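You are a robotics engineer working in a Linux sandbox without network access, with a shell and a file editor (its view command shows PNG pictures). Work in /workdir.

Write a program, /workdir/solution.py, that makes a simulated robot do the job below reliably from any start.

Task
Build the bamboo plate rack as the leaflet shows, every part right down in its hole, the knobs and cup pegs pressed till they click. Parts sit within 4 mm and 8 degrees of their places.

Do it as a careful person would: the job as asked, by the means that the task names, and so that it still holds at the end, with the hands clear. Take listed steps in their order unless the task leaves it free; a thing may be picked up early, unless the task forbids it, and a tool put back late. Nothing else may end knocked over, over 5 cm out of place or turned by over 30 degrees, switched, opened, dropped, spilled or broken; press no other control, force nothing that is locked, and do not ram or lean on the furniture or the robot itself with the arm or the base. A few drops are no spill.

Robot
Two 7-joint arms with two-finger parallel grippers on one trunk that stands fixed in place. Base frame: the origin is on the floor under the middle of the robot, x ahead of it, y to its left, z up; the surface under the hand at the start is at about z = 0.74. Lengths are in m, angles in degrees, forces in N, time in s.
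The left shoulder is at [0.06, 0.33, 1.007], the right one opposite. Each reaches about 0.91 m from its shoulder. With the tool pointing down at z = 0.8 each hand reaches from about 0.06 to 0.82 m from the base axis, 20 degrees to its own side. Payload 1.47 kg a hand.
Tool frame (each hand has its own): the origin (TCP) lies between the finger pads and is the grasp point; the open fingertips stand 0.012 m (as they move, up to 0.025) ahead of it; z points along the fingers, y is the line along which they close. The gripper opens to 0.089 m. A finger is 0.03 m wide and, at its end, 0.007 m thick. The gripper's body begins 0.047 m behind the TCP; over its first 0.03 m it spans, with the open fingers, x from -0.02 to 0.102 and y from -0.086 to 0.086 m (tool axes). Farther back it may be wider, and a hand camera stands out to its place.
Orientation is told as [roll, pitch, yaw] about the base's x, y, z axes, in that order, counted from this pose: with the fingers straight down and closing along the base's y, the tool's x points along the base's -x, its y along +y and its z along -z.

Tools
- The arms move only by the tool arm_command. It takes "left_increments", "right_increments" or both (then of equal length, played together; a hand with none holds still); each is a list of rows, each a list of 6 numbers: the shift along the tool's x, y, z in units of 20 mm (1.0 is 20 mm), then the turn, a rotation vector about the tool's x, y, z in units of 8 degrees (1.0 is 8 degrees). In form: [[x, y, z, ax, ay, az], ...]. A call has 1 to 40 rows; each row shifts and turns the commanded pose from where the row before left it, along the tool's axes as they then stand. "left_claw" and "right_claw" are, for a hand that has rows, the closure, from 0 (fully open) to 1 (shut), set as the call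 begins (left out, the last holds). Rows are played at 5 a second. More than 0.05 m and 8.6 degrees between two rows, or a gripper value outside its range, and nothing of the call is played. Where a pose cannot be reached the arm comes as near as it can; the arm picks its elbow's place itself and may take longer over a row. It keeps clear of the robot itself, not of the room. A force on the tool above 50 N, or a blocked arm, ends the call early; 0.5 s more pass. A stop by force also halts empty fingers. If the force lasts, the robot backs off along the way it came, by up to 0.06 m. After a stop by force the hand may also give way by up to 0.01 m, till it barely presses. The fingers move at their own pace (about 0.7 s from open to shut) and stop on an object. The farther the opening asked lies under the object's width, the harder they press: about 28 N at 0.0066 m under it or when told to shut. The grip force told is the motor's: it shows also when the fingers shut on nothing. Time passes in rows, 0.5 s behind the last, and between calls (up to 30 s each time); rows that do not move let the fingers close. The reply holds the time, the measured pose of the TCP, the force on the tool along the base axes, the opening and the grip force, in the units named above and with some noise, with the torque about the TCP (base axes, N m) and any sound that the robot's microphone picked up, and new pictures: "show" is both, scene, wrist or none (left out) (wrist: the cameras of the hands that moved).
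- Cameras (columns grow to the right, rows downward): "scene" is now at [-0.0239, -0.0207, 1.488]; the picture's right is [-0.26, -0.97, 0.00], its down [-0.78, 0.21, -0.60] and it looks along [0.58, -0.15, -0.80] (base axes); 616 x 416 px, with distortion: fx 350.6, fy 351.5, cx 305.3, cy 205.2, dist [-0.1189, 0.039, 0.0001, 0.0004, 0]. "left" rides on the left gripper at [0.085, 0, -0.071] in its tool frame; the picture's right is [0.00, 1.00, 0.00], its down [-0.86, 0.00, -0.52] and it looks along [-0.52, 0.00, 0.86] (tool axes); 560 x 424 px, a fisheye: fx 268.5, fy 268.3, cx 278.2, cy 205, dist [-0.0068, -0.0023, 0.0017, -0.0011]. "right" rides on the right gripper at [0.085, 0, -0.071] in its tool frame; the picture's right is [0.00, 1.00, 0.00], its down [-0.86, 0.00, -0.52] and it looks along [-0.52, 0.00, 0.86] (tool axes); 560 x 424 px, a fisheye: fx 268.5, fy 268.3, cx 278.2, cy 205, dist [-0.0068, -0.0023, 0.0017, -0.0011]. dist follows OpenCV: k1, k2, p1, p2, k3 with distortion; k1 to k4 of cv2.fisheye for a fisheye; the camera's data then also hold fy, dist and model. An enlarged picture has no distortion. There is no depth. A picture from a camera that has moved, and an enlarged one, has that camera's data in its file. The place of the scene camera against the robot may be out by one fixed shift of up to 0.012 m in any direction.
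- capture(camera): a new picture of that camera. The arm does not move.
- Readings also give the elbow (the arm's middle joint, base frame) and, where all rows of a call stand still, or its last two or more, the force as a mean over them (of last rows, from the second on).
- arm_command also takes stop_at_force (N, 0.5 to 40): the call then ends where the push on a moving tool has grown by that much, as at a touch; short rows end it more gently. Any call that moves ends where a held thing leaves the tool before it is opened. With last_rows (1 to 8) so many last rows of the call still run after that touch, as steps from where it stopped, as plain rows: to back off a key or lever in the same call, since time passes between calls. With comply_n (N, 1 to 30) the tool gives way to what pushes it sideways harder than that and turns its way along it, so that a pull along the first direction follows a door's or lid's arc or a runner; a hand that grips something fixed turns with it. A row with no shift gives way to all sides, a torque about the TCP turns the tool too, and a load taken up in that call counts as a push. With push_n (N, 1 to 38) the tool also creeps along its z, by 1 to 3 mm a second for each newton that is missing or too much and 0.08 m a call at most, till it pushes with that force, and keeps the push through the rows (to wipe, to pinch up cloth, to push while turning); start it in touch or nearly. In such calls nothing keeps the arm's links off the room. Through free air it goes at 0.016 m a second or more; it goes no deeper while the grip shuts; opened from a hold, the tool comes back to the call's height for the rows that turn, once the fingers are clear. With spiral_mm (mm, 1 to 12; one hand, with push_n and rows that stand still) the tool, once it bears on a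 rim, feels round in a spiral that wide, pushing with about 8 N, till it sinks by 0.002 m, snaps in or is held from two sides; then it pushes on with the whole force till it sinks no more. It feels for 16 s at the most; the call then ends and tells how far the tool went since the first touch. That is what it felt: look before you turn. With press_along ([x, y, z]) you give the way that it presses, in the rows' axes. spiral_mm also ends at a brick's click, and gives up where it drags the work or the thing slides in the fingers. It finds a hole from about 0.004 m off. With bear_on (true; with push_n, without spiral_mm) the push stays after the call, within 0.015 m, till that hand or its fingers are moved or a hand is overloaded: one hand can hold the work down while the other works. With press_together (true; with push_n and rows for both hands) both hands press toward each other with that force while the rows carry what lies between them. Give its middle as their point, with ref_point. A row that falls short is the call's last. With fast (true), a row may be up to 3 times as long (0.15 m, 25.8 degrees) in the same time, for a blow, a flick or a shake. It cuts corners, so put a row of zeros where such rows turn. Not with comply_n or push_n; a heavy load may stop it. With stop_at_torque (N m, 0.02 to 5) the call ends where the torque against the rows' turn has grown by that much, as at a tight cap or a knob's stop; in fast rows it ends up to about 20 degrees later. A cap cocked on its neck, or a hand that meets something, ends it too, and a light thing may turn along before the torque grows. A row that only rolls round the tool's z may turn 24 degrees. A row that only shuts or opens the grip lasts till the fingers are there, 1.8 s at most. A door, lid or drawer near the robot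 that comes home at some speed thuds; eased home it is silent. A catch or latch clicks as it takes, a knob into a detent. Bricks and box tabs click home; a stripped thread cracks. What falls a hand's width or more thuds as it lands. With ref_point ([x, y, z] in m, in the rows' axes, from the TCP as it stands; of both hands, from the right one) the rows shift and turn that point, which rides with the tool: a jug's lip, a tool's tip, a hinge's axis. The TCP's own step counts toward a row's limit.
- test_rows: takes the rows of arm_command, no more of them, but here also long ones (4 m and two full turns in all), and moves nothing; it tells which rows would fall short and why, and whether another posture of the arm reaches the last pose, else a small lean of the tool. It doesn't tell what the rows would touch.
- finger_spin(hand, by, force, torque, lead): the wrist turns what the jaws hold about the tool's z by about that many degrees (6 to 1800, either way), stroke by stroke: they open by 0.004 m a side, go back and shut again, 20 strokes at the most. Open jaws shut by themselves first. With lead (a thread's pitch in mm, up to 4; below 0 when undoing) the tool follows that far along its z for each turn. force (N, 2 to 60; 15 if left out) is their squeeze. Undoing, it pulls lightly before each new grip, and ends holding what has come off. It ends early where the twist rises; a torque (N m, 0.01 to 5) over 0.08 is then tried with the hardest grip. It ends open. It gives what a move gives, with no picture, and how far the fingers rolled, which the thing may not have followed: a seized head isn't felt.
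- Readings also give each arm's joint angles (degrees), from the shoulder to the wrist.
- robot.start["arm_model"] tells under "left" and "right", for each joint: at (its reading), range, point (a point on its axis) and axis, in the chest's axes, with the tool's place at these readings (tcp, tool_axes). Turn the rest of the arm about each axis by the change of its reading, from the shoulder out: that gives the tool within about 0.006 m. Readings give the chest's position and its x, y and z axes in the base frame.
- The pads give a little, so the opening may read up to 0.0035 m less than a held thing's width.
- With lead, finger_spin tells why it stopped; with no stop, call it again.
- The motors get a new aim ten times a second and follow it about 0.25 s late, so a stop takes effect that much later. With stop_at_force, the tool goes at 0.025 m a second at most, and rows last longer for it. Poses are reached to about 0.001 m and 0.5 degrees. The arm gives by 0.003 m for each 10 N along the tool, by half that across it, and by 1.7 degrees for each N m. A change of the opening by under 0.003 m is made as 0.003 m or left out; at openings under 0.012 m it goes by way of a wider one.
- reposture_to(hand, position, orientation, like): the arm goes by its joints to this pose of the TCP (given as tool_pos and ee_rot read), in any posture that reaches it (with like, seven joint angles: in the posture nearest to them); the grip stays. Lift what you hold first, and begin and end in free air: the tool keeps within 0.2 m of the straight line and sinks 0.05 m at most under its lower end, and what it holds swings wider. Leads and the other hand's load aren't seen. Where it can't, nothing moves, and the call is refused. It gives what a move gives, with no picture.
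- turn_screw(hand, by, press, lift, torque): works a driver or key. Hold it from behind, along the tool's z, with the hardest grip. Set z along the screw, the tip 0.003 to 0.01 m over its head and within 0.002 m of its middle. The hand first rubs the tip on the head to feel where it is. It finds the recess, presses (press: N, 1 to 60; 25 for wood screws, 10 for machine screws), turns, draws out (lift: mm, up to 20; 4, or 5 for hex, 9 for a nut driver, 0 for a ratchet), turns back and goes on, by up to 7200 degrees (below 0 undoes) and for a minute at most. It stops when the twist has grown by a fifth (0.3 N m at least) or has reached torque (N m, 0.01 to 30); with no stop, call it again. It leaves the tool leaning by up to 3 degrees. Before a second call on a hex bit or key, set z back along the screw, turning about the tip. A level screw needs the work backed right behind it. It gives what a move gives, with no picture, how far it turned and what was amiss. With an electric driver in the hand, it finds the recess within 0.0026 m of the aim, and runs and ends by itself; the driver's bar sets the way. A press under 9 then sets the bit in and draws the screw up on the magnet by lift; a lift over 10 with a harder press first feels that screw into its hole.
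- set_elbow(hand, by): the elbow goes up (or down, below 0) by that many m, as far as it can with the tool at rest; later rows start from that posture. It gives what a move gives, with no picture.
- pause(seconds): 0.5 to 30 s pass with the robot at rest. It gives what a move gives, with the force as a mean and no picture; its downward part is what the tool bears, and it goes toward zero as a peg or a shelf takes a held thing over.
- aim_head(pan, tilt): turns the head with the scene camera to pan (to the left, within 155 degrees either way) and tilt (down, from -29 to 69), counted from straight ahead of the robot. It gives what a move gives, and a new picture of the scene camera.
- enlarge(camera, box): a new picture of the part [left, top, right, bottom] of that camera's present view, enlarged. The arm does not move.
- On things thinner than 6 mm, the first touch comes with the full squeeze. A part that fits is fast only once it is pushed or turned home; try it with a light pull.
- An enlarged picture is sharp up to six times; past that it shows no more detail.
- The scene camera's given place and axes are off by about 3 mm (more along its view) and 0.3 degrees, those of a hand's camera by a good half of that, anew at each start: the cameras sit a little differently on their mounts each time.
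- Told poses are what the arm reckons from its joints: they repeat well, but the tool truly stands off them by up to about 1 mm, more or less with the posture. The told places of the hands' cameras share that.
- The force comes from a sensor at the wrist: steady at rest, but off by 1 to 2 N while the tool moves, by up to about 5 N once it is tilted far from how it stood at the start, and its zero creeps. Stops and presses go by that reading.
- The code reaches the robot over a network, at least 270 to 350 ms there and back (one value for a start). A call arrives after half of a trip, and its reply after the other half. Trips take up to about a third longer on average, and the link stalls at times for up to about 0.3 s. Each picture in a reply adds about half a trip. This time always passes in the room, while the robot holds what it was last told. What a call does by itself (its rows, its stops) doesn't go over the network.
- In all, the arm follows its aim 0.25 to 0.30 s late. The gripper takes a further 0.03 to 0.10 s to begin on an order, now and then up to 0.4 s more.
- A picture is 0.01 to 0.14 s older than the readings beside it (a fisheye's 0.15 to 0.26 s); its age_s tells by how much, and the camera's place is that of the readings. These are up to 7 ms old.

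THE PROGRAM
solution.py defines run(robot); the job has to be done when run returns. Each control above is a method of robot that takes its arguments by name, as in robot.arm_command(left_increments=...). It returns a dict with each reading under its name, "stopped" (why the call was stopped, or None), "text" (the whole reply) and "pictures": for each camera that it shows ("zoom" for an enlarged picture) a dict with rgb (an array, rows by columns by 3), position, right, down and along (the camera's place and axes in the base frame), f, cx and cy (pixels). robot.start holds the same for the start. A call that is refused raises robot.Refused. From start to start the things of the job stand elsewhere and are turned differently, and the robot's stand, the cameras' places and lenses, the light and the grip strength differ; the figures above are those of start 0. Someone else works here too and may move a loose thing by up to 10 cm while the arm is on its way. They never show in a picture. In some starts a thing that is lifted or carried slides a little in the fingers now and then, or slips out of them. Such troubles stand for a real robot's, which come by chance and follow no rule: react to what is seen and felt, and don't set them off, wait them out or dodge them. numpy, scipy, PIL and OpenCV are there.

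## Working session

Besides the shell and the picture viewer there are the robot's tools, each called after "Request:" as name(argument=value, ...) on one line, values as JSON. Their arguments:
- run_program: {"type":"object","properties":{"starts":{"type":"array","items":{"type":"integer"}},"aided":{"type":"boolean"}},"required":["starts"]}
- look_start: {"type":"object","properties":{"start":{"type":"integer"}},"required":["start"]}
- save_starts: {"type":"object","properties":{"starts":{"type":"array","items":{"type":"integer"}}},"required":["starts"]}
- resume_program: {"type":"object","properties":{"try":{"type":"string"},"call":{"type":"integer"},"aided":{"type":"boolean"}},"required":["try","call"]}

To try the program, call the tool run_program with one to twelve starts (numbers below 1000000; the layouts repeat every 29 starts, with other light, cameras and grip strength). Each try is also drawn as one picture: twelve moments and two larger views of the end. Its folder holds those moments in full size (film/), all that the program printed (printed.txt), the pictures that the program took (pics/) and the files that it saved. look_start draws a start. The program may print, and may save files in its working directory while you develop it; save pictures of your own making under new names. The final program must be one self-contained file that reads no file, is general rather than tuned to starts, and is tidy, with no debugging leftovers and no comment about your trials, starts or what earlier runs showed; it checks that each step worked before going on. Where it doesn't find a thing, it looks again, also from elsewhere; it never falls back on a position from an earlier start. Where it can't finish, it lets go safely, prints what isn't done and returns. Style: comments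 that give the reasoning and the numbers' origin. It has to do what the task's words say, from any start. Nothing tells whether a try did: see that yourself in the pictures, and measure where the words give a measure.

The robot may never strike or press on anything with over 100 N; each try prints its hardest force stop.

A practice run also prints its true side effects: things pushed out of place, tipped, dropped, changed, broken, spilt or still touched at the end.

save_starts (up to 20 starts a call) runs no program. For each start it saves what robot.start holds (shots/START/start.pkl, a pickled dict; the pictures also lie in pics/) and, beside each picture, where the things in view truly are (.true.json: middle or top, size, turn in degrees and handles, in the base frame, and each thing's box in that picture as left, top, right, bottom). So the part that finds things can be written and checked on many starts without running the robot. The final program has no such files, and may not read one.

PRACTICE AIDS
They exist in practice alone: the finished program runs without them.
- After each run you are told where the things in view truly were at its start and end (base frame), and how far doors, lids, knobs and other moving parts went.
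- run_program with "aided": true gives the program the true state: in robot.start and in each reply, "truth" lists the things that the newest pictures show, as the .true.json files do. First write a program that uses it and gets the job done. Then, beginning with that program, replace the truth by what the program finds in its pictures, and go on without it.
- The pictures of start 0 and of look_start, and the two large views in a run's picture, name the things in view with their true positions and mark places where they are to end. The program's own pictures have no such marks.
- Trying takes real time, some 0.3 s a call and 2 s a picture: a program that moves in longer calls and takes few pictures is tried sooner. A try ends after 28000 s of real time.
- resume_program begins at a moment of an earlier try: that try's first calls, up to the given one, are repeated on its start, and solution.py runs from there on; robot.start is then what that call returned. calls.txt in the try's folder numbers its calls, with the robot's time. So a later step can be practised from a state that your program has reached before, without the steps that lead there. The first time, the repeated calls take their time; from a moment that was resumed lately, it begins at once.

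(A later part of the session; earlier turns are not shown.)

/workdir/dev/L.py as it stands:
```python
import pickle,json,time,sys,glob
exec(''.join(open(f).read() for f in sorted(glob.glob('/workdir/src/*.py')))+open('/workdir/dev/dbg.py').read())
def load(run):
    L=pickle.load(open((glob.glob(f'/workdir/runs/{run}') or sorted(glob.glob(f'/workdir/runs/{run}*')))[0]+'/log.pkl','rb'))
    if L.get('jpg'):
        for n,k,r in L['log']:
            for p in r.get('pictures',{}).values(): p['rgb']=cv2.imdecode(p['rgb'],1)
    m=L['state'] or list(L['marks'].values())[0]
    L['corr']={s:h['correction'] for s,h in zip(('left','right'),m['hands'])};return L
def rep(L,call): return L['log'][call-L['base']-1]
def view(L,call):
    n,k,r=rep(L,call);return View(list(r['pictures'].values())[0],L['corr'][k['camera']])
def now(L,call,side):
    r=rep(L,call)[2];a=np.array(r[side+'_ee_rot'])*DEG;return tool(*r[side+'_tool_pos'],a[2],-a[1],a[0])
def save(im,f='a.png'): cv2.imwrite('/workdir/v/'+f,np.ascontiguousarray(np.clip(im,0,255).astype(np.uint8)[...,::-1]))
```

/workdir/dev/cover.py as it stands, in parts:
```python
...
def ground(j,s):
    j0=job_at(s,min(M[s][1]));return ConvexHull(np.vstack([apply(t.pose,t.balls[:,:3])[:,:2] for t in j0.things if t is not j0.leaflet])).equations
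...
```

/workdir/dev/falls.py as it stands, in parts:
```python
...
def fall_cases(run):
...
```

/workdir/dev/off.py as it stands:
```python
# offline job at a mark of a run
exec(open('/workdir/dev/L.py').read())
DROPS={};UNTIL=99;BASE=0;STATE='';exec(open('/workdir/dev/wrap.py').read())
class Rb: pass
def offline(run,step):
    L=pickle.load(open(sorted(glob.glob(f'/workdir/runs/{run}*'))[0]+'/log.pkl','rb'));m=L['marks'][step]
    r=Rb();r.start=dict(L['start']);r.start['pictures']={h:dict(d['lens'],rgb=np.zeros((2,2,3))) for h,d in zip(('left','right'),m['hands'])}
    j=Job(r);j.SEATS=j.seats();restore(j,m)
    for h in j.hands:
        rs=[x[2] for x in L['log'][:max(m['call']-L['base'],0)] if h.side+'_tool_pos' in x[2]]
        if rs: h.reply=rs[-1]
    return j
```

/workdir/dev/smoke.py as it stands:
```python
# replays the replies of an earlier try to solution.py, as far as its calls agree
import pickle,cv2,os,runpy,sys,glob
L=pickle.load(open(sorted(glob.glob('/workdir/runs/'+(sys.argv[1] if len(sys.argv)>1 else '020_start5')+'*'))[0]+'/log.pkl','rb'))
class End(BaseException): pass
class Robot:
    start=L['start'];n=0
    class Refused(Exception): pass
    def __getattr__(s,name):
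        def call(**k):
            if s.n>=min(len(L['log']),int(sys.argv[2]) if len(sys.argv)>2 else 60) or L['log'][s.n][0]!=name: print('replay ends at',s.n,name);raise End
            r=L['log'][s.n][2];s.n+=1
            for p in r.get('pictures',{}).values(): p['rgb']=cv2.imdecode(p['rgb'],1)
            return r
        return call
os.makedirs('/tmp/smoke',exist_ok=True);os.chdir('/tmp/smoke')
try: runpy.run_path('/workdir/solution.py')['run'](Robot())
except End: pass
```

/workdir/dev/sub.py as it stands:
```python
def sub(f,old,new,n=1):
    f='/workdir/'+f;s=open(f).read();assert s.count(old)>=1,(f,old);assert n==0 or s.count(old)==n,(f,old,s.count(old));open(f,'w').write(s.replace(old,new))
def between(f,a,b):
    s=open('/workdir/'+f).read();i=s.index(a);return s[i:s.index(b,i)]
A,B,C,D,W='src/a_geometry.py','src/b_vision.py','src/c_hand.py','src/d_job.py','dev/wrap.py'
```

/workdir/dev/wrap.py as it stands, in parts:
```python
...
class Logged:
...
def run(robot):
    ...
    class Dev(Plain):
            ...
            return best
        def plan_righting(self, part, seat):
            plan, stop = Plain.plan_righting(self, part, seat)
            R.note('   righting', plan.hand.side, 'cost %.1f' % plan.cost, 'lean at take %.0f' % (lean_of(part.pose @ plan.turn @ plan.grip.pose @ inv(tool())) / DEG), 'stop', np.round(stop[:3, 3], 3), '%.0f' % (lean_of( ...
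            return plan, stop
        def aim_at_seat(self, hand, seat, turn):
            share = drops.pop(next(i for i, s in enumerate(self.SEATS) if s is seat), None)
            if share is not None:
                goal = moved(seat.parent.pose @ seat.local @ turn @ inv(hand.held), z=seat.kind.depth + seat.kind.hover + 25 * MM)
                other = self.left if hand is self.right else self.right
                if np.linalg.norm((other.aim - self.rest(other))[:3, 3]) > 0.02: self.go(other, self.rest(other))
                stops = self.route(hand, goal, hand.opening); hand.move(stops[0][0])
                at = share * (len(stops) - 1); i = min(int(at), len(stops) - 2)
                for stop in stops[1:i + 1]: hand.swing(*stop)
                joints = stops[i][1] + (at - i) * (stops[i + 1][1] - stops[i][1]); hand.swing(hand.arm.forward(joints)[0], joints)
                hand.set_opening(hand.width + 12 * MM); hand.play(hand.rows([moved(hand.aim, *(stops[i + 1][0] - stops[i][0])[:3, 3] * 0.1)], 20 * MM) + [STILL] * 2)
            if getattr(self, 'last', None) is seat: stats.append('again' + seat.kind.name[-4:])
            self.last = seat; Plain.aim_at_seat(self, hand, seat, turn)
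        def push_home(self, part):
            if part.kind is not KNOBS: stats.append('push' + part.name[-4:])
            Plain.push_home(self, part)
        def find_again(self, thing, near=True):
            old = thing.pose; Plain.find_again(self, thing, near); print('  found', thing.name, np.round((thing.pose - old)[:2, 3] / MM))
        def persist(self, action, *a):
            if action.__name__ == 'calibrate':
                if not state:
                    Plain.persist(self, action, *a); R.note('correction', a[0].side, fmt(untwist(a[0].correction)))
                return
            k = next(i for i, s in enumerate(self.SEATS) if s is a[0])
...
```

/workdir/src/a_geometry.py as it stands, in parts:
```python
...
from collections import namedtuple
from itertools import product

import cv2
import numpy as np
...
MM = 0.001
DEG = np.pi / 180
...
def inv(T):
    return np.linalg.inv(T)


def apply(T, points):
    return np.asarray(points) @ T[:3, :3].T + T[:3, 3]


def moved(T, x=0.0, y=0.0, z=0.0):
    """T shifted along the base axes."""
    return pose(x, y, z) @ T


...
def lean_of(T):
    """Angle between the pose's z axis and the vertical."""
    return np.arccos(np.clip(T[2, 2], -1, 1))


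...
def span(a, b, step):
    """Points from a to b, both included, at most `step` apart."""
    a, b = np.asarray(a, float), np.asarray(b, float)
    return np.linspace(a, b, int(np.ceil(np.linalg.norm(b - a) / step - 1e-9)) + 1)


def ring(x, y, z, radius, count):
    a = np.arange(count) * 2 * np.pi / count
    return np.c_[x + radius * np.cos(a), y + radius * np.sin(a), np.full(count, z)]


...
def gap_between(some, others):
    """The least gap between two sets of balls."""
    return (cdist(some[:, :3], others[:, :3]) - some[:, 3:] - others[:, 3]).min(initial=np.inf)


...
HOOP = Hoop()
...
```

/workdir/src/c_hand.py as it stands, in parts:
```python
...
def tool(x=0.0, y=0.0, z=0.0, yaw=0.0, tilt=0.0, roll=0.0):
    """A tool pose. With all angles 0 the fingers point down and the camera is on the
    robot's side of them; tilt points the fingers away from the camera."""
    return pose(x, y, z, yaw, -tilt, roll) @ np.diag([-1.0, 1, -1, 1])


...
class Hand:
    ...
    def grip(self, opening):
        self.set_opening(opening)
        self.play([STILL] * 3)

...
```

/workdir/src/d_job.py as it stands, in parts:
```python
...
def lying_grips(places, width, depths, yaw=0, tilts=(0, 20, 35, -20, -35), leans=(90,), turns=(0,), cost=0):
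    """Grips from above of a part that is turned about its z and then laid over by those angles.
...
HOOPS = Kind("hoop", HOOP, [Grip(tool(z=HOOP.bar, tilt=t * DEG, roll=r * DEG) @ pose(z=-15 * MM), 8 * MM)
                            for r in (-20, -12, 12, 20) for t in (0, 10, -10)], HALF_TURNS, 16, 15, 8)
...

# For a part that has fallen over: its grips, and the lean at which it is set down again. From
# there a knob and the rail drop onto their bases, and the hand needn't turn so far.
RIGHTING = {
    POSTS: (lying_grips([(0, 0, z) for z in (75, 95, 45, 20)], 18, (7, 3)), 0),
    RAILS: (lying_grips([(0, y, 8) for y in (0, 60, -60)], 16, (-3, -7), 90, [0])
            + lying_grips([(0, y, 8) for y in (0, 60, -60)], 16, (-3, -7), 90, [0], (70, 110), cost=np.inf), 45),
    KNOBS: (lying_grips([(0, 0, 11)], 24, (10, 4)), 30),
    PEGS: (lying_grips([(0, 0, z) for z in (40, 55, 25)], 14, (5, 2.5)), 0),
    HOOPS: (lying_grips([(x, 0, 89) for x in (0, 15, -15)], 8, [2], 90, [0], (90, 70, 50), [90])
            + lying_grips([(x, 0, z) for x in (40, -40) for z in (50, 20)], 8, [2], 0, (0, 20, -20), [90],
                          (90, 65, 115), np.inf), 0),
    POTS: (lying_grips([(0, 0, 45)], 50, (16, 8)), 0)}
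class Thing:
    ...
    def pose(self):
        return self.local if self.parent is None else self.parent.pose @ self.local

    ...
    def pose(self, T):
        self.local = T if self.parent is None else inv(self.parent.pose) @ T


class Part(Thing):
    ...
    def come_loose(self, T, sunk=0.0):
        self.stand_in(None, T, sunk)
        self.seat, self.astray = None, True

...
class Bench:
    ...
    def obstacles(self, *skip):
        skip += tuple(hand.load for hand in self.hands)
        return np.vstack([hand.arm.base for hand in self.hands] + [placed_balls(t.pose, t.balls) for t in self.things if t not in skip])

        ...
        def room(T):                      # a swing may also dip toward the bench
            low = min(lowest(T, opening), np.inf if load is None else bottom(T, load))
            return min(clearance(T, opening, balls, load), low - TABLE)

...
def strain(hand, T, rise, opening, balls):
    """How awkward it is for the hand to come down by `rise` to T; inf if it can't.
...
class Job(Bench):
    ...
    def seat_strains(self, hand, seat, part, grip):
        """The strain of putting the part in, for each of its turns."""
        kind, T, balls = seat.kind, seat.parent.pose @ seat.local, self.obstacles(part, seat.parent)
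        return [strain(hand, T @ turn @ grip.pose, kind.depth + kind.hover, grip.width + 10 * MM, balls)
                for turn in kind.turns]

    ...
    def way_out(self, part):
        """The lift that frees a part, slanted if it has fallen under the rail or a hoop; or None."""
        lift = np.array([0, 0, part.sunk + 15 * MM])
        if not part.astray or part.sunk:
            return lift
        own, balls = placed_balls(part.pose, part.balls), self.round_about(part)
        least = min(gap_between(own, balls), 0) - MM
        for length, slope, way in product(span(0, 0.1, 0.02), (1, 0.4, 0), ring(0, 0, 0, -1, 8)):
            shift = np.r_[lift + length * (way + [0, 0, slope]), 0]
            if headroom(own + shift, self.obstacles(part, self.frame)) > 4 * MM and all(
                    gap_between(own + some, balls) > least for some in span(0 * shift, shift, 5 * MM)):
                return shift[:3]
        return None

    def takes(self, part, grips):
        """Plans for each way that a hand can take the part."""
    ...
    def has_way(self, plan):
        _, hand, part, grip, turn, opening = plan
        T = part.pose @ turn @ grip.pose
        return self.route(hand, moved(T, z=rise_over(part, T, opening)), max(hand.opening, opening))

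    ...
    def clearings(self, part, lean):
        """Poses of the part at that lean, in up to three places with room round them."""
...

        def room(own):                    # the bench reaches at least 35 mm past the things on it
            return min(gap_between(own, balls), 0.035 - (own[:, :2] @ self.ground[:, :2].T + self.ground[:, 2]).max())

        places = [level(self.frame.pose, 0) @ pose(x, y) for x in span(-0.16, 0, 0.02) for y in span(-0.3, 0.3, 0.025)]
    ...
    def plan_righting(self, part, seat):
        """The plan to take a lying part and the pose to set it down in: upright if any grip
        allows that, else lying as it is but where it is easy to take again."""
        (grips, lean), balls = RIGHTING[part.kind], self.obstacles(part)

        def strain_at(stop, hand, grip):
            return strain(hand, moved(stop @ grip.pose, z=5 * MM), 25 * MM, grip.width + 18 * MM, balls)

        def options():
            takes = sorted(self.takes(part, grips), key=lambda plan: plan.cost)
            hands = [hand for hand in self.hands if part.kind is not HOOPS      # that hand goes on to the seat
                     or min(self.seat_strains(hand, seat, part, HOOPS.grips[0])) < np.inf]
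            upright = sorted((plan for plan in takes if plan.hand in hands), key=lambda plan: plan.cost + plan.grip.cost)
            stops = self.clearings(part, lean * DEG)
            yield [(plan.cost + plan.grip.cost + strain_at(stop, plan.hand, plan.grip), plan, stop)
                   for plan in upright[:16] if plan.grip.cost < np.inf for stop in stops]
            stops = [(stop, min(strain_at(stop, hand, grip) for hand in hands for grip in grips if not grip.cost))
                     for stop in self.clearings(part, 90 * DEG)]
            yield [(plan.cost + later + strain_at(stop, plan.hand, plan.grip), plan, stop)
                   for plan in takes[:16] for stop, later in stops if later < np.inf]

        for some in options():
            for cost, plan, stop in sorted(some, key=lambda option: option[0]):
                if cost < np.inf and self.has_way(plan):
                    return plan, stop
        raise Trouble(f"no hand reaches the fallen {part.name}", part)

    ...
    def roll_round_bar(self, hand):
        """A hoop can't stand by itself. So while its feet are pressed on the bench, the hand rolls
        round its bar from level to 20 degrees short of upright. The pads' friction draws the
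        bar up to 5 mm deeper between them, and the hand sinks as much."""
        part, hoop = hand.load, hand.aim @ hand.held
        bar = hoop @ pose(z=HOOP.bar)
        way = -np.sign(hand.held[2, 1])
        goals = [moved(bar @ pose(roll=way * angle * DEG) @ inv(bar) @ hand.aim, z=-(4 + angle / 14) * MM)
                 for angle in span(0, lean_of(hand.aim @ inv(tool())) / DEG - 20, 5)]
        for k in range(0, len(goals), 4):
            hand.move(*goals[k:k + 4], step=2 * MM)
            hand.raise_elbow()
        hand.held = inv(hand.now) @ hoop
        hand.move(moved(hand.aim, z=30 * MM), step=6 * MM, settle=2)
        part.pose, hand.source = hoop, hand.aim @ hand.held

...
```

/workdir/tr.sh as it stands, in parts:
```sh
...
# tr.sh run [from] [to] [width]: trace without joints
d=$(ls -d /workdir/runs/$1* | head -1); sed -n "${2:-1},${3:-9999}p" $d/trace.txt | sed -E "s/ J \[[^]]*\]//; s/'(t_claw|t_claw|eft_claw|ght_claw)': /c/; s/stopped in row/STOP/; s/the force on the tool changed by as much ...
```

View /workdir/v/a.png

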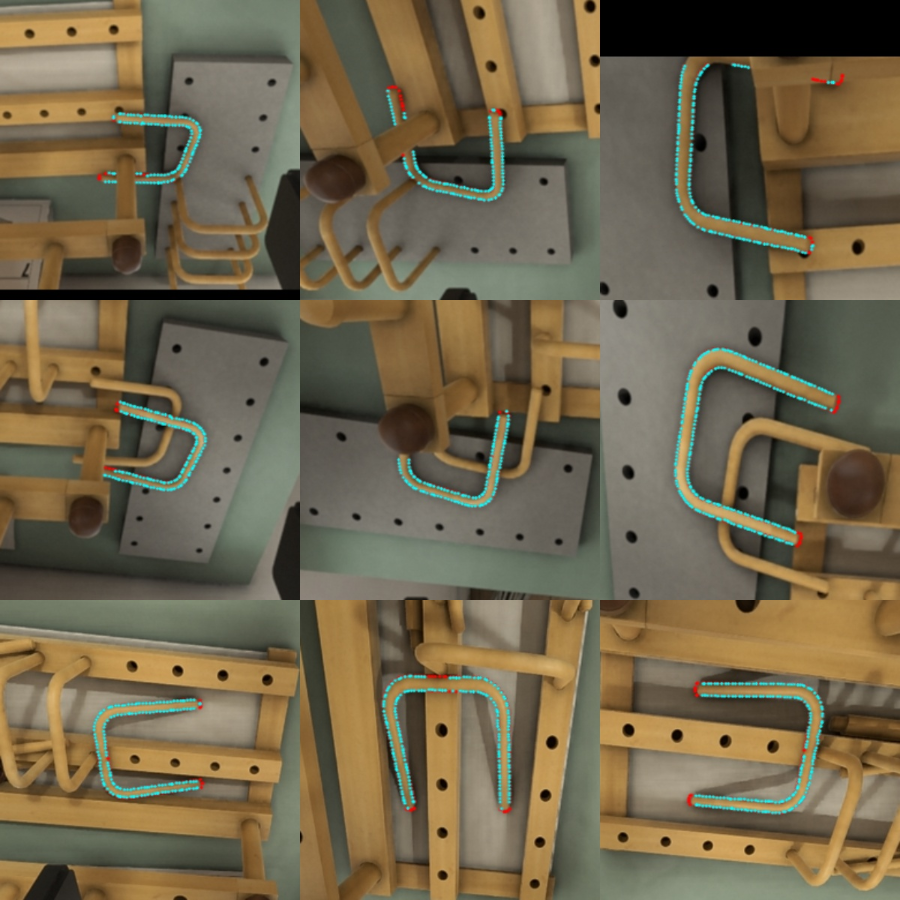

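```bash
cd /workdir; python3 - <<'E'
exec(open('/workdir/dev/sub.py').read())
sub(D,"ring(0, 0, 0, -1, 8)):","ring(0, 0, 0, -1, 24)):")
sub(D,'''    HOOPS: (lying_grips([(x, 0, 89) for x in (0, 15, -15)], 8, [2], 90, [0], (90, 70, 50), [90])
''','''    HOOPS: (lying_grips([(x, 0, 89) for x in (0, 15, -15)], 8, [2], 90, [0], (90, 70, 50), [90])
            + lying_grips([(x, 0, 89) for x in (0, 20, -20)], 8, [2], 90, [0], (110, 130, 150), [90], np.inf)
''')
E
timeout 300 python3 dev/plan.py 031_start8,031_start3 2>&1 | cut -c5-190 | grep hoop; python3 - <<'E'
import sys;sys.argv=['x']
exec(open('/workdir/dev/falls.py').read())
for i,(L,f,j,part,views,truth) in enumerate(fall_cases('031_start8')):
    if i!=15: continue
    part.come_loose(f['pose']);tk=sorted(j.takes(part,RIGHTING[HOOPS][0]),key=lambda p:p.cost)
    print([(p.hand.side,round(p.cost,1),p.grip.cost,bool(j.has_way(p))) for p in tk[:8]])
    st=j.clearings(part,90*DEG);print(len(st),{tuple(np.round(apply(s,[0,0,.046])[:2],2)) for s in st})
    print([min(j.seat_strains(h,j.SEATS[15],part,HOOPS.grips[0])) for h in j.hands])
    print([min(j.seat_strains(j.left,j.SEATS[15],part,g)) for g in HOOPS.grips])
E
```

```text
start8 10 hoop [ 0.061  0.175 -0.002] lean 101 14 [  5. -19.  35.] no hand reaches the fallen hoop 2s
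start8 15 hoop [ 0.093  0.203 -0.007] lean 89 21 [ 0.  0. 15.] no hand reaches the fallen hoop 2s
start3 13 hoop [-0.023  0.107 -0.001] lean 89 34 [ 0.  0. 15.] left cost 3.5/1.0 open 26 hand lean 39 -> 50 [ 0.403 -0.122  0.74 ] 0 2s
start3 15 hoop [ 0.053  0.102 -0.017] lean 90 0 [-40.   0.  55.] no hand reaches the fallen hoop 2s
start3 16 hoop [ 0.09  -0.54  -0.027] lean 93 76 [ 0.  0. 15.] right cost 0.2/2.0 open 26 hand lean 23 -> 70 [0.466 0.2   0.74 ] 0 3s
start3 17 hoop [ 0.004  0.051 -0.009] lean 71 12 [ 5. 19. 35.] no hand reaches the fallen hoop 2s
[('left', np.float64(0.0), 1, True), ('left', np.float64(0.3), 0, True), ('left', np.float64(0.6), 1, True), ('left', np.float64(1.4), 2, True), ('left', np.float64(1.6), 2, True), ('left', np.float64(1.7), inf, True), ('left', np.float64(1.8), inf, True), ('left', np.float64(2.0), 1, True)]
1 {(np.float64(0.4), np.float64(-0.21))}
[inf, np.float64(1.3672442252631682)]
[inf, inf, np.float64(3.568896235438293), np.float64(1.216994728918705), np.float64(1.231675966606223), np.float64(1.4602102940445179), np.float64(0.4023759147430215), np.float64(1.3768075925432999), np.float64(0.6400563524672338), np.float64(0.7707892387479724), np.float64(2.16467402645336), np.float64(0.8798353021343508)]
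```

```bash
cd /workdir; python3 - <<'E'
exec(open('/workdir/dev/sub.py').read())
sub(D,between(D,'''    def plan_righting(self, part, seat):''','''        for some in options():'''),'''    def plan_righting(self, part, seat):
        """The plan to take a lying part and the pose to set it down in: upright if any grip
        allows that, else lying as it is but where it is easy to take again."""
        (grips, lean), balls = RIGHTING[part.kind], self.obstacles(part)

        def strain_at(stop, hand, grip):
            return strain(hand, moved(stop @ grip.pose, z=5 * MM), 25 * MM, grip.width + 18 * MM, balls)

        def onward(hand, grip):           # the hand that stands a hoop up goes on to the seat with it
            if part.kind is not HOOPS or grip.cost == np.inf:
                return grip.cost
            return grip.cost + min(self.seat_strains(hand, seat, part, grip._replace(pose=rolls(grip.pose)[-1])))

        def options():
            takes = sorted(self.takes(part, grips), key=lambda plan: plan.cost)
            upright = sorted(((plan.cost + onward(plan.hand, plan.grip), plan) for plan in takes), key=itemgetter(0))
            stops = self.clearings(part, lean * DEG)
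            yield [(cost + strain_at(stop, plan.hand, plan.grip), plan, stop)
                   for cost, plan in upright[:16] if cost < np.inf for stop in stops]
            seconds = [(hand, grip) for hand in self.hands for grip in grips if not grip.cost]
            seconds = [second for second in seconds if onward(*second) < np.inf]
            stops = [(stop, min((strain_at(stop, *second) for second in seconds), default=np.inf))
                     for stop in self.clearings(part, 90 * DEG)]
            yield [(plan.cost + later + strain_at(stop, plan.hand, plan.grip), plan, stop)
                   for plan in takes[:16] for stop, later in stops if later < np.inf]

''')
sub(D,"sorted(some, key=lambda option: option[0])","sorted(some, key=itemgetter(0))")
sub(A,"from itertools import product\n","from itertools import product\nfrom operator import itemgetter\n")
sub(D,between(D,'''        bar = hoop @ pose(z=HOOP.bar)
''','''        for k in range(0, len(goals), 4):'''),'''        goals = [moved(hoop @ grip, z=-(4 + k / 3) * MM) for k, grip in enumerate(rolls(inv(hand.held)))]
''')
sub(D,'''# For a part that has fallen over: its grips''','''def rolls(grip_pose):
    """Poses of the tool, 5 degrees apart, as it rolls round a hoop's bar to 20 degrees short of upright."""
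    bar, roll = pose(z=HOOP.bar), np.arctan2(grip_pose[1, 2], -grip_pose[2, 2])
    return [bar @ pose(roll=angle - roll) @ inv(bar) @ grip_pose
            for angle in span(roll, np.sign(roll) * 20 * DEG, 5 * DEG)]


# For a part that has fallen over: its grips''')
sub(D,'''        def room(own):                    # the bench reaches at least 35 mm past the things on it
            return min(gap_between(own, balls), 0.035 - (own[:, :2] @ self.ground[:, :2].T + self.ground[:, 2]).max())
''','''        def room(own):                    # the bench reaches 35 mm past the things on it; a hoop may overhang
            outside = (own[:, :2] @ self.ground[:, :2].T + self.ground[:, 2]).max()
            return min(gap_between(own, balls), (0.055 if part.kind is HOOPS else 0.035) - outside)
''')
sub(D,'''        """A hoop can't stand by itself. So while its feet are pressed on the bench, the hand rolls
        round its bar from level to 20 degrees short of upright. The pads' friction draws the
        bar up to 5 mm deeper between them, and the hand sinks as much."""''','''        """A hoop can't stand by itself. So while its feet are pressed on the bench, the hand rolls
        round its bar. The pads' friction draws the bar up to 5 mm deeper between them, and the
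        hand sinks as much."""''')
E
python3 - <<'E'
exec(open('/workdir/dev/L.py').read())
for g in RIGHTING[HOOPS][0][:6]:
    r=rolls(g.pose);print(len(r),round(lean_of(g.pose@inv(tool()))/DEG),round(lean_of(r[-1]@inv(tool()))/DEG),np.round(r[-1][:3,3],3))
print(np.round(HOOPS.grips[0].pose[:3,3],3))
E
timeout 400 python3 dev/plan.py 031_start8,031_start3,031_start10,031_start11,031_start4,031_start6 2>&1 | cut -c5-190 | grep hoop
```

```text
15 90 20 [-0.     0.008  0.11 ]
15 90 20 [-0.     0.008  0.11 ]
11 70 20 [-0.     0.008  0.11 ]
11 70 20 [-0.     0.008  0.11 ]
7 50 20 [-0.     0.008  0.11 ]
7 50 20 [-0.     0.008  0.11 ]
[0.    0.005 0.103]
start8 10 hoop [ 0.061  0.175 -0.002] lean 101 14 [  5. -19.  35.] no hand reaches the fallen hoop 2s
start8 15 hoop [ 0.093  0.203 -0.007] lean 89 21 [ 0.  0. 15.] left cost 2.3/1.0 open 26 hand lean 20 -> 70 [ 0.366 -0.064  0.74 ] 0 2s
start3 13 hoop [-0.023  0.107 -0.001] lean 89 34 [ 0.  0. 15.] left cost 3.5/1.0 open 26 hand lean 39 -> 50 [0.446 0.201 0.74 ] 0 3s
start3 15 hoop [ 0.053  0.102 -0.017] lean 90 0 [-40.   0.  55.] no hand reaches the fallen hoop 2s
start3 16 hoop [ 0.09  -0.54  -0.027] lean 93 76 [ 0.  0. 15.] right cost 0.2/2.0 open 26 hand lean 23 -> 70 [0.446 0.201 0.74 ] 0 3s
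start3 17 hoop [ 0.004  0.051 -0.009] lean 71 12 [ 5. 19. 35.] left cost 4.4/inf open 13 hand lean 1 -> 20 [0.483 0.232 0.744] 90 3s
start10 6 hoop [-0.072  0.044 -0.035] lean 55 4 [-20.   0.  15.] left cost 5.7/2.0 open 13 hand lean 18 -> 50 [ 0.417 -0.045  0.74 ] 0 1s
start10 7 hoop [-0.127 -0.001 -0.014] lean 107 124 [ 0.  0. 15.] right cost 0.4/0.0 open 26 hand lean 22 -> 90 [0.411 0.055 0.74 ] 0 3s
start10 8 hoop [-0.132 -0.003 -0.013] lean 113 103 [ 0.  0. 15.] right cost 3.5/0.0 open 13 hand lean 24 -> 90 [0.411 0.055 0.74 ] 0 2s
start10 9 hoop [-0.132 -0.003 -0.012] lean 118 90 [ 0.  0. 15.] right cost -0.1/inf open 26 hand lean 8 -> 20 [0.39  0.014 0.744] 90 2s
start10 10 hoop [-0.16  -0.099 -0.032] lean 90 76 [ 0.  0. 15.] right cost -0.5/0.0 open 26 hand lean 0 -> 90 [0.411 0.055 0.74 ] 0 2s
start10 11 hoop [-0.018  0.045  0.004] lean 90 10 [ 5. 19. 35.] left cost 1.1/inf open 26 hand lean 1 -> 0 [ 0.422 -0.148  0.744] 90 2s
start10 12 hoop [-0.159 -0.1   -0.033] lean 90 48 [ 0.  0. 15.] right cost -0.1/0.0 open 26 hand lean 0 -> 90 [0.411 0.056 0.74 ] 0 1s
```

```bash
cd /workdir; cat /tmp/c_posts.txt; DROPS="some_drops((1,9,10,12,14),(0,9,11,13,15))" python3 build.py && python3 dev/smoke.py
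```

```text
posts bad 0 of 60
replay ends at 40 arm_command
 t=80
```

Request:
run_program(starts=[1,10,11,15,18], aided=true)

```text
start 1: the program ran to its end; ended at 225 s after 104 calls; force stops 0; side effects: none; picture: runs/032_start1/film.png
truly, at the start (base frame, m): plate rack frame middle [0.474, -0.018, 0.758], turned -87.0 degrees; plate hoop middle [0.405, 0.231, 0.791], turned 12.0 degrees; plate hoop middle [0.445, 0.239, 0.791], turned 12.0 degrees; plate hoop middle [0.484, 0.247, 0.791], turned 12.0 degrees; plate hoop middle [0.523, 0.256, 0.791], turned 12.0 degrees; plate hoop middle [0.562, 0.264, 0.791], turned 12.0 degrees; plate hoop middle [0.601, 0.272, 0.791], turned 12.0 degrees; plate hoop middle [0.64, 0.28, 0.791], turned 12.0 degrees; cup rail middle [0.286, 0.009, 0.748], turned -89.0 degrees; rack post middle [0.559, -0.246, 0.813], turned -84.0 degrees; rack post middle [0.565, -0.306, 0.813], turned -84.0 degrees; spoon pot middle [0.358, -0.419, 0.782], turned 60.0 degrees; post knob middle [0.305, -0.219, 0.751], turned 109.0 degrees; post knob middle [0.3, -0.315, 0.751], turned -170.0 degrees; cup peg middle [0.499, -0.253, 0.787], turned -84.0 degrees; cup peg middle [0.505, -0.312, 0.787], turned -84.0 degrees
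truly, at the end (base frame, m): plate rack frame middle [0.474, -0.018, 0.758], turned -87.0 degrees; plate hoop middle [0.405, 0.231, 0.791], turned 12.0 degrees; plate hoop middle [0.445, 0.239, 0.791], turned 12.0 degrees; plate hoop middle [0.484, 0.247, 0.791], turned 12.0 degrees; plate hoop middle [0.523, 0.256, 0.791], turned 12.0 degrees; plate hoop middle [0.562, 0.264, 0.791], turned 12.0 degrees; plate hoop middle [0.601, 0.272, 0.791], turned 12.0 degrees; plate hoop middle [0.64, 0.28, 0.791], turned 12.0 degrees; cup rail middle [0.286, 0.009, 0.748], turned -89.0 degrees; rack post middle [0.559, -0.246, 0.813], turned -84.0 degrees; rack post middle [0.6, -0.238, 0.749], turned -170.0 degrees; spoon pot middle [0.358, -0.419, 0.782], turned 60.0 degrees; post knob middle [0.305, -0.219, 0.751], turned 109.0 degrees; post knob middle [0.3, -0.315, 0.751], turned -170.0 degrees; cup peg middle [0.499, -0.253, 0.787], turned -84.0 degrees; cup peg middle [0.505, -0.312, 0.787], turned -84.0 degrees
Stopped: no hand reaches the fallen post.
Not fitted: post, post, cup rail, knob, knob, cup peg, cup peg, cup peg, cup peg, hoop, hoop, hoop, hoop, hoop, hoop, hoop, pot
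fpost90 fpost90 fpost90 fpost90 fpost90 t=225

start 10: the program ran to its end; ended at 228 s after 102 calls; force stops 0; side effects: none; picture: runs/032_start10/film.png
truly, at the start (base frame, m): plate rack frame middle [0.575, 0.015, 0.758], turned -87.0 degrees; plate hoop middle [0.482, 0.302, 0.791], turned 9.0 degrees; plate hoop middle [0.522, 0.308, 0.791], turned 9.0 degrees; plate hoop middle [0.562, 0.314, 0.791], turned 9.0 degrees; plate hoop middle [0.601, 0.32, 0.791], turned 9.0 degrees; plate hoop middle [0.641, 0.326, 0.791], turned 9.0 degrees; plate hoop middle [0.68, 0.332, 0.791], turned 9.0 degrees; plate hoop middle [0.72, 0.339, 0.791], turned 9.0 degrees; cup rail middle [0.406, 0.034, 0.748], turned -84.0 degrees; rack post middle [0.65, -0.205, 0.813], turned -90.0 degrees; rack post middle [0.65, -0.265, 0.813], turned -90.0 degrees; spoon pot middle [0.433, -0.354, 0.782], turned -40.0 degrees; post knob middle [0.398, -0.191, 0.751], turned 70.0 degrees; post knob middle [0.433, -0.257, 0.751], turned 14.0 degrees; cup peg middle [0.59, -0.205, 0.787], turned -90.0 degrees; cup peg middle [0.59, -0.265, 0.787], turned -90.0 degrees
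truly, at the end (base frame, m): plate rack frame middle [0.575, 0.015, 0.758], turned -87.0 degrees; plate hoop middle [0.482, 0.302, 0.791], turned 9.0 degrees; plate hoop middle [0.522, 0.308, 0.791], turned 9.0 degrees; plate hoop middle [0.562, 0.314, 0.791], turned 9.0 degrees; plate hoop middle [0.601, 0.32, 0.791], turned 9.0 degrees; plate hoop middle [0.641, 0.326, 0.791], turned 9.0 degrees; plate hoop middle [0.68, 0.332, 0.791], turned 9.0 degrees; plate hoop middle [0.72, 0.339, 0.791], turned 9.0 degrees; cup rail middle [0.406, 0.034, 0.748], turned -84.0 degrees; rack post middle [0.65, -0.205, 0.813], turned -90.0 degrees; rack post middle [0.695, -0.209, 0.749], turned 4.0 degrees; spoon pot middle [0.433, -0.354, 0.782], turned -40.0 degrees; post knob middle [0.398, -0.191, 0.751], turned 70.0 degrees; post knob middle [0.433, -0.257, 0.751], turned 14.0 degrees; cup peg middle [0.59, -0.205, 0.787], turned -90.0 degrees; cup peg middle [0.59, -0.265, 0.787], turned -90.0 degrees
Stopped: no hand reaches the fallen post.
Not fitted: post, post, cup rail, knob, knob, cup peg, cup peg, cup peg, cup peg, hoop, hoop, hoop, hoop, hoop, hoop, hoop, pot
fpost89 fpost90 fpost90 fpost90 fpost90 t=228

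start 11: the program ran to its end; ended at 2071 s after 883 calls; force stops 0; side effects: none; picture: runs/032_start11/film.png
truly, at the start (base frame, m): plate rack frame middle [0.537, -0.017, 0.758], turned -93.0 degrees; plate hoop middle [0.394, 0.259, 0.791], turned 8.0 degrees; plate hoop middle [0.433, 0.265, 0.791], turned 8.0 degrees; plate hoop middle [0.473, 0.271, 0.791], turned 8.0 degrees; plate hoop middle [0.512, 0.277, 0.791], turned 8.0 degrees; plate hoop middle [0.552, 0.282, 0.791], turned 8.0 degrees; plate hoop middle [0.592, 0.288, 0.791], turned 8.0 degrees; plate hoop middle [0.631, 0.294, 0.791], turned 8.0 degrees; cup rail middle [0.361, 0.022, 0.748], turned -73.0 degrees; rack post middle [0.557, -0.266, 0.813], turned -72.0 degrees; rack post middle [0.576, -0.323, 0.813], turned -72.0 degrees; spoon pot middle [0.344, -0.311, 0.782], turned 107.0 degrees; post knob middle [0.334, -0.203, 0.751], turned -49.0 degrees; post knob middle [0.415, -0.43, 0.751], turned 71.0 degrees; cup peg middle [0.5, -0.284, 0.787], turned -72.0 degrees; cup peg middle [0.518, -0.342, 0.787], turned -72.0 degrees
truly, at the end (base frame, m): plate rack frame middle [0.537, -0.017, 0.758], turned -93.0 degrees; plate hoop middle [0.503, -0.085, 0.807], turned -94.0 degrees; plate hoop middle [0.506, -0.049, 0.807], turned -93.0 degrees; plate hoop middle [0.508, -0.013, 0.807], turned -93.0 degrees; plate hoop middle [0.51, 0.023, 0.807], turned -93.0 degrees; plate hoop middle [0.512, 0.059, 0.807], turned 87.0 degrees; plate hoop middle [0.362, -0.21, 0.787], turned -94.0 degrees; plate hoop middle [0.517, 0.131, 0.807], turned 87.0 degrees; cup rail middle [0.609, -0.022, 0.876], turned -94.0 degrees; rack post middle [0.618,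 0.128, 0.825], turned -34.0 degrees; rack post middle [0.6, -0.171, 0.825], turned -9.0 degrees; spoon pot middle [0.5, -0.143, 0.802], turned -62.0 degrees; post knob middle [0.6, -0.171, 0.895], turned -53.0 degrees; post knob middle [0.618, 0.128, 0.895], turned 56.0 degrees; cup peg middle [0.604, -0.115, 0.911], turned 27.0 degrees; cup peg middle [0.607, -0.053, 0.911], turned 27.0 degrees
  found cup rail [   2. -100.]
  lost: the right hand has no clear way
  stands 0.46
The rack is built.
fpost0 OK1 fknob7 fknob130 fknob95 fknob99 fknob0 againknob fhoop91 fhoop91 fhoop90 slidhoop[0,-1,-6] sphoop3/19s againhoop slidhoop[1,-1,-3] OK9 fhoop72 fhoop91 slidhoop[0,0,-7] pushhoop OK10 fhoop90 fhoop90 slidhoop[-1,-2,-18] sphoop17/6s pushhoop OK12 fhoop90 fhoop90 fhoop90 fhoop90 fhoop90 LOST14 pushhoop t=2070

start 15: the program ran to its end; ended at 763 s after 355 calls; force stops 0; side effects: pr hoop0 on the floor; picture: runs/032_start15/film.png
truly, at the start (base frame, m): plate rack frame middle [0.51, 0.028, 0.758], turned -96.0 degrees; plate hoop middle [0.439, 0.313, 0.791], turned 2.0 degrees; plate hoop middle [0.479, 0.315, 0.791], turned 2.0 degrees; plate hoop middle [0.519, 0.316, 0.791], turned 2.0 degrees; plate hoop middle [0.559, 0.317, 0.791], turned 2.0 degrees; plate hoop middle [0.599, 0.318, 0.791], turned 2.0 degrees; plate hoop middle [0.639, 0.319, 0.791], turned 2.0 degrees; plate hoop middle [0.679, 0.32, 0.791], turned 2.0 degrees; cup rail middle [0.346, 0.03, 0.748], turned -92.0 degrees; rack post middle [0.56, -0.21, 0.813], turned -83.0 degrees; rack post middle [0.567, -0.27, 0.813], turned -83.0 degrees; spoon pot middle [0.403, -0.379, 0.782], turned -15.0 degrees; post knob middle [0.375, -0.222, 0.751], turned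 -83.0 degrees; post knob middle [0.375, -0.287, 0.751], turned 145.0 degrees; cup peg middle [0.5, -0.217, 0.787], turned -83.0 degrees; cup peg middle [0.507, -0.276, 0.787], turned -83.0 degrees
truly, at the end (base frame, m): plate rack frame middle [0.51, 0.028, 0.758], turned -96.0 degrees; plate hoop middle [0.303, -0.097, 0.004], turned 162.0 degrees; plate hoop middle [0.479, 0.315, 0.791], turned 2.0 degrees; plate hoop middle [0.519, 0.316, 0.791], turned 2.0 degrees; plate hoop middle [0.559, 0.317, 0.791], turned 2.0 degrees; plate hoop middle [0.599, 0.318, 0.791], turned 2.0 degrees; plate hoop middle [0.639, 0.319, 0.791], turned 2.0 degrees; plate hoop middle [0.679, 0.32, 0.791], turned 2.0 degrees; cup rail middle [0.581, 0.019, 0.876], turned -96.0 degrees; rack post middle [0.565, -0.13, 0.825], turned 158.0 degrees; rack post middle [0.597, 0.169, 0.825], turned -69.0 degrees; spoon pot middle [0.403, -0.379, 0.782], turned -15.0 degrees; post knob middle [0.565, -0.13, 0.895], turned -17.0 degrees; post knob middle [0.597, 0.169, 0.895], turned -129.0 degrees; cup peg middle [0.578, -0.012, 0.911], turned -84.0 degrees; cup peg middle [0.591, 0.111, 0.911], turned 36.0 degrees
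  lost: the left arm can't reach its goal
Stopped: the left arm can't reach its goal.
The hands aren't clear: the left arm can't reach its goal.
Not fitted: hoop, hoop, hoop, hoop, hoop, hoop, hoop, pot
fpost0 OK1 fhoop90 fhoop90 LOST9 t=762

start 18: the program ran to its end; ended at 242 s after 114 calls; force stops 0; side effects: none; picture: runs/032_start18/film.png
truly, at the start (base frame, m): plate rack frame middle [0.512, -0.033, 0.758], turned -89.0 degrees; plate hoop middle [0.296, 0.294, 0.791], turned -1.0 degrees; plate hoop middle [0.336, 0.293, 0.791], turned -1.0 degrees; plate hoop middle [0.376, 0.293, 0.791], turned -1.0 degrees; plate hoop middle [0.416, 0.292, 0.791], turned -1.0 degrees; plate hoop middle [0.456, 0.291, 0.791], turned -1.0 degrees; plate hoop middle [0.496, 0.29, 0.791], turned -1.0 degrees; plate hoop middle [0.536, 0.289, 0.791], turned -1.0 degrees; cup rail middle [0.325, -0.038, 0.748], turned -89.0 degrees; rack post middle [0.544, -0.253, 0.813], turned -91.0 degrees; rack post middle [0.543, -0.313, 0.813], turned -91.0 degrees; spoon pot middle [0.595, -0.409, 0.782], turned 95.0 degrees; post knob middle [0.373, -0.078, 0.751], turned -107.0 degrees; post knob middle [0.34, -0.33, 0.751], turned 11.0 degrees; cup peg middle [0.484, -0.252, 0.787], turned -91.0 degrees; cup peg middle [0.483, -0.312, 0.787], turned -91.0 degrees
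truly, at the end (base frame, m): plate rack frame middle [0.512, -0.033, 0.758], turned -89.0 degrees; plate hoop middle [0.296, 0.294, 0.791], turned -1.0 degrees; plate hoop middle [0.336, 0.293, 0.791], turned -1.0 degrees; plate hoop middle [0.376, 0.293, 0.791], turned -1.0 degrees; plate hoop middle [0.416, 0.292, 0.791], turned -1.0 degrees; plate hoop middle [0.456, 0.291, 0.791], turned -1.0 degrees; plate hoop middle [0.496, 0.29, 0.791], turned -1.0 degrees; plate hoop middle [0.536, 0.289, 0.791], turned -1.0 degrees; cup rail middle [0.35, -0.037, 0.753], turned -89.0 degrees; rack post middle [0.586, -0.182, 0.825], turned -54.0 degrees; rack post middle [0.581, 0.118, 0.825], turned -58.0 degrees; spoon pot middle [0.595, -0.409, 0.782], turned 95.0 degrees; post knob middle [0.373, -0.078, 0.751], turned -107.0 degrees; post knob middle [0.34, -0.33, 0.751], turned 11.0 degrees; cup peg middle [0.484, -0.252, 0.787], turned -91.0 degrees; cup peg middle [0.483, -0.312, 0.787], turned -91.0 degrees
Stopped: the right hand fell short of its goal (stopped (right hand): the held thing left the tool; the commanded pose is now the measured one).
Not fitted: cup rail, knob, knob, cup peg, cup peg, cup peg, cup peg, hoop, hoop, hoop, hoop, hoop, hoop, hoop, pot
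fpost0 OK1 t=241
```

```bash
cd /workdir; show(){ f=runs/$1/trace.txt; n=$(grep -n -m1 "$2" $f | cut -d: -f1); sed -n "$((n-$3)),$((n+$4))p" $f | grep -v -E "enlarge|capture" | sed -E "s/'(t_claw|t_claw|eft_claw|ght_claw)': /c/; s/\{|\}|'//g; s/, /,/g; $5" | cut -c1-${6:-300}; echo; }; show 032_start18 "TROUBLE the right hand fell" 10 8 "s/ J \[[^]]*\]//"; show 032_start15 "TROUBLE the left arm" 14 3 "s/F \[[^]]*\]//" 330; show 032_start11 "TROUBLE the knob has" 6 0 "s/ J \[[^]]*\]//"; show 032_start11 "no clear way" 8 0 "s/F \[[^]]*\]//"
```

```text
    fit_102_16_sight hole [-1.23 4.01 0.08 | -0.04 0.00 -0.60] sup 0.93 sw -0.20 n=114
103 t=220.8 r n=1 [0.3245,-0.0384,0.7884] [-0.2,0.0,91.0] F [0.0,-0.5,-0.3] w 0.0444 0.1 c0.5 
104 t=222.8 r n=5 [0.3247,-0.0378,0.7669] [-0.2,0.0,90.9] F [-0.1,-0.3,0.3] w 0.0444 0.1 at_force: 5,c0.5 
105 t=225.1 r n=3 [0.3246,-0.0379,0.7668] [-0.2,0.0,91.0] F [0.1,-0.3,0.8] w 0.0259 27.8 c1.0 
106 t=226.7 r n=3 [0.3246,-0.0375,0.7821] [-0.2,0.0,91.0] F [0.1,-0.4,-1.0] w 0.0259 28.1 c1.0 
107 t=227.9 r n=1 [0.3252,-0.0376,0.8019] [-0.2,-0.1,90.9] F [-0.1,-0.1,-0.2] w 0.02 3.0 c1.0 
!!!! TROUBLE the cup rail has slipped out of the fingers
109 t=229.5 r n=0 [0.3251,-0.0378,0.8016] [-0.2,0.0,90.9] F [-0.1,-0.2,-0.2] w 0.0 21.3  stopped (right hand): the held thing left the tool; the commanded pose is now the measured one
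      miss [-34.46 19.99 218.40 | 0.17 -0.13 -73.13]
!!!! TROUBLE the right hand fell short of its goal (stopped (right hand): the held thing left the tool; the commanded pose is now the measured one)
111 t=231.7 l n=3 [0.3599,0.4398,1.08] [0.1,-0.2,50.2] F [-0.2,-0.2,-0.1] w 0.0888 0.0 c0.0 
112 t=233.1 r n=2 [0.3248,-0.0378,0.8412] [-0.3,0.0,90.9] F [-0.2,-0.4,-0.1] w 0.0 20.9 c1.0 
113 t=239.8 r n=0 [0.3594,-0.4397,1.0803] [0.2,0.0,-50.3] F [-0.1,-0.4,0.1] w 0.0 20.8  
114 t=241.3 r n=3 [0.3595,-0.4396,1.0802] [0.1,0.0,-50.3] F [0.2,-0.3,0.2] w 0.0 21.0 c1.0 

325 t=700.7 l n=3 [0.3957,0.158,0.8281] [-40.0,-24.4,-7.9]  w 0.0256 0.1 c0.71 J [16.4,-6.6,-3.1,157.9,89.4,37.3,96.8] 
326 t=701.8 l n=1 [0.396,0.1578,0.8205] [-40.1,-24.4,-7.8]  w 0.0256 0.1 c0.71 J [16.4,-4.8,-3.1,157.5,91.2,37.4,94.5] 
327 t=707.5 l n=24 [0.3963,0.1588,0.7746] [-40.0,-24.4,-7.9]  w 0.0256 0.1 at_force: 3,c0.71 J [15.9,6.0,-3.3,154.7,100.9,39.0,81.8] stopped in row 24 (left hand): 
328 t=709.4 l n=3 [0.3963,0.1588,0.7745] [-40.0,-24.4,-7.9]  w 0.0079 27.5 c1.0 J [15.9,6.0,-3.3,154.7,100.9,39.0,81.8] 
329 t=710.9 l n=3 [0.3959,0.1587,0.7893] [-40.0,-24.4,-7.9]  w 0.0079 27.9 c1.0 J [16.0,2.5,-3.1,155.7,98.0,38.4,85.7] 
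330 t=713.3 l n=4 [0.3966,0.1586,0.9062] [-40.0,-24.4,-7.9]  w 0.0079 27.5 c1.0 J [13.7,-22.5,-1.7,159.2,70.2,40.4,119.8] 
      miss [-0.69 1.04 0.07 | 0.12 -0.17 -0.14]
331 t=717.4 l n=0 [0.3574,0.0831,0.8865] [-13.9,9.1,114.1]  w 0.0079 27.6  J [41.5,-17.3,1.1,153.5,-17.4,31.2,-8.2] 
332 t=722.8 l n=0 [0.3354,-0.1472,0.9071] [49.8,0.1,-125.9]  w 0.0079 27.9  J [57.9,6.2,3.3,130.9,-101.6,19.7,-151.1] 
333 t=724.6 l n=4 [0.3352,-0.147,0.8679] [49.8,0.1,-125.9]  w 0.0079 27.8 c1.0 J [57.8,11.5,4.0,129.9,-111.7,21.6,-140.1] 
334 t=729.1 l n=18 [0.3348,-0.147,0.8388] [49.9,0.0,-125.9]  w 0.0079 27.5 at_force: 3,c1.0 J [57.6,15.6,5.0,129.2,-118.1,23.8,-133.0] stopped in row 18 (left hand): 
335 t=730.9 l n=5 [0.3392,-0.1493,0.8406] [35.5,0.1,-126.1]  w 0.0079 27.7 c1.0 J [51.4,16.2,6.9,127.2,-78.4,14.5,-175.0] 
      miss [0.58 2.01 -2.08 | -0.50 0.08 0.06]
336 t=732.0 l n=3 [0.3394,-0.1493,0.8406] [35.0,-0.1,-126.0]  w 0.0076 27.6 c1.0 J [41.9,16.9,17.0,126.9,-79.5,16.8,-175.3] left hand out of reach,approached as far as the arm can: row 1 (row 1: joint 7 at its end (1 is at the shoulder); short by 0.002 m and 5.0 degrees)
!!!! TROUBLE the left arm cant reach its goal
   righting left cost 2.1 lean at take 46 stop [ 0.349 -0.157  0.74 ] 0
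338 t=736.8 l n=2 [0.3367,-0.1495,0.8595] [35.4,-0.1,-125.9]  w 0.0076 27.8 c1.0 J [-4.6,33.6,71.2,127.1,-92.4,40.8,-175.6] left hand out of reach,approached as far as the arm can: row 2 (row 2: joint 7 at its end (1 is at the shoulder); short by 0.024 m and 1.0 degrees)

168 t=336.6 r n=1 [0.3343,-0.2031,0.7921] [0.1,-0.2,59.8] F [0.4,0.4,0.6] w 0.0416 0.1 c0.53 
169 t=338.7 r n=6 [0.3351,-0.2032,0.7662] [0.0,-0.3,59.9] F [0.4,0.1,0.9] w 0.0416 0.0 at_force: 5,c0.53 
170 t=340.4 r n=3 [0.3349,-0.2033,0.7661] [0.0,-0.2,59.9] F [0.5,0.1,0.8] w 0.0231 21.7 c1.0 
171 t=341.8 r n=3 [0.3346,-0.2034,0.7811] [0.0,-0.2,59.9] F [0.8,0.1,0.4] w 0.0231 21.7 c1.0 
172 t=343.0 r n=1 [0.3349,-0.2024,0.8015] [0.0,-0.3,59.9] F [0.9,-0.4,0.7] w 0.0231 22.0 c1.0 
173 t=346.2 r n=0 [0.4157,-0.1814,0.8457] [0.0,-0.1,132.6] F [0.2,0.5,0.5] w 0.0 16.1  stopped (right hand): the held thing left the tool; the commanded pose is now the measured one
!!!! TROUBLE the knob has slipped out of the fingers

      miss [-1.77 -4.21 -0.61 | 0.90 0.28 -0.44]
819 t=1935.0 r n=4 [0.3672,-0.1888,0.8389] [-55.7,0.4,-3.5]  w 0.0083 21.7 c1.0 J [40.3,21.0,6.8,121.9,-33.3,87.4,-111.6] 
      miss [-1.37 -3.27 -3.66 | 0.70 0.03 -0.46]
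820 t=1936.8 r n=4 [0.3668,-0.1934,0.8428] [-35.3,0.1,-3.7]  w 0.0079 21.9 c1.0 J [33.6,4.9,6.1,135.0,-27.3,68.6,-119.9] 
      miss [-1.27 -1.23 -4.90 | 0.30 0.06 -0.09]
821 t=1938.2 r n=3 [0.3666,-0.1984,0.844] [-20.3,-0.2,-3.6]  w 0.0079 22.1 c1.0 J [29.8,-5.4,2.8,144.5,-19.8,54.7,-130.4] 
      miss [-1.40 0.20 -4.68 | 0.30 -0.24 -0.06]
822 t=1940.5 r n=7 [0.3653,-0.2,0.8697] [-20.3,0.0,-3.5]  w 0.0079 22.1 c1.0 J [30.0,-9.0,2.9,143.3,-18.5,59.3,-132.3] 
!!!! TROUBLE the right hand has no clear way
```

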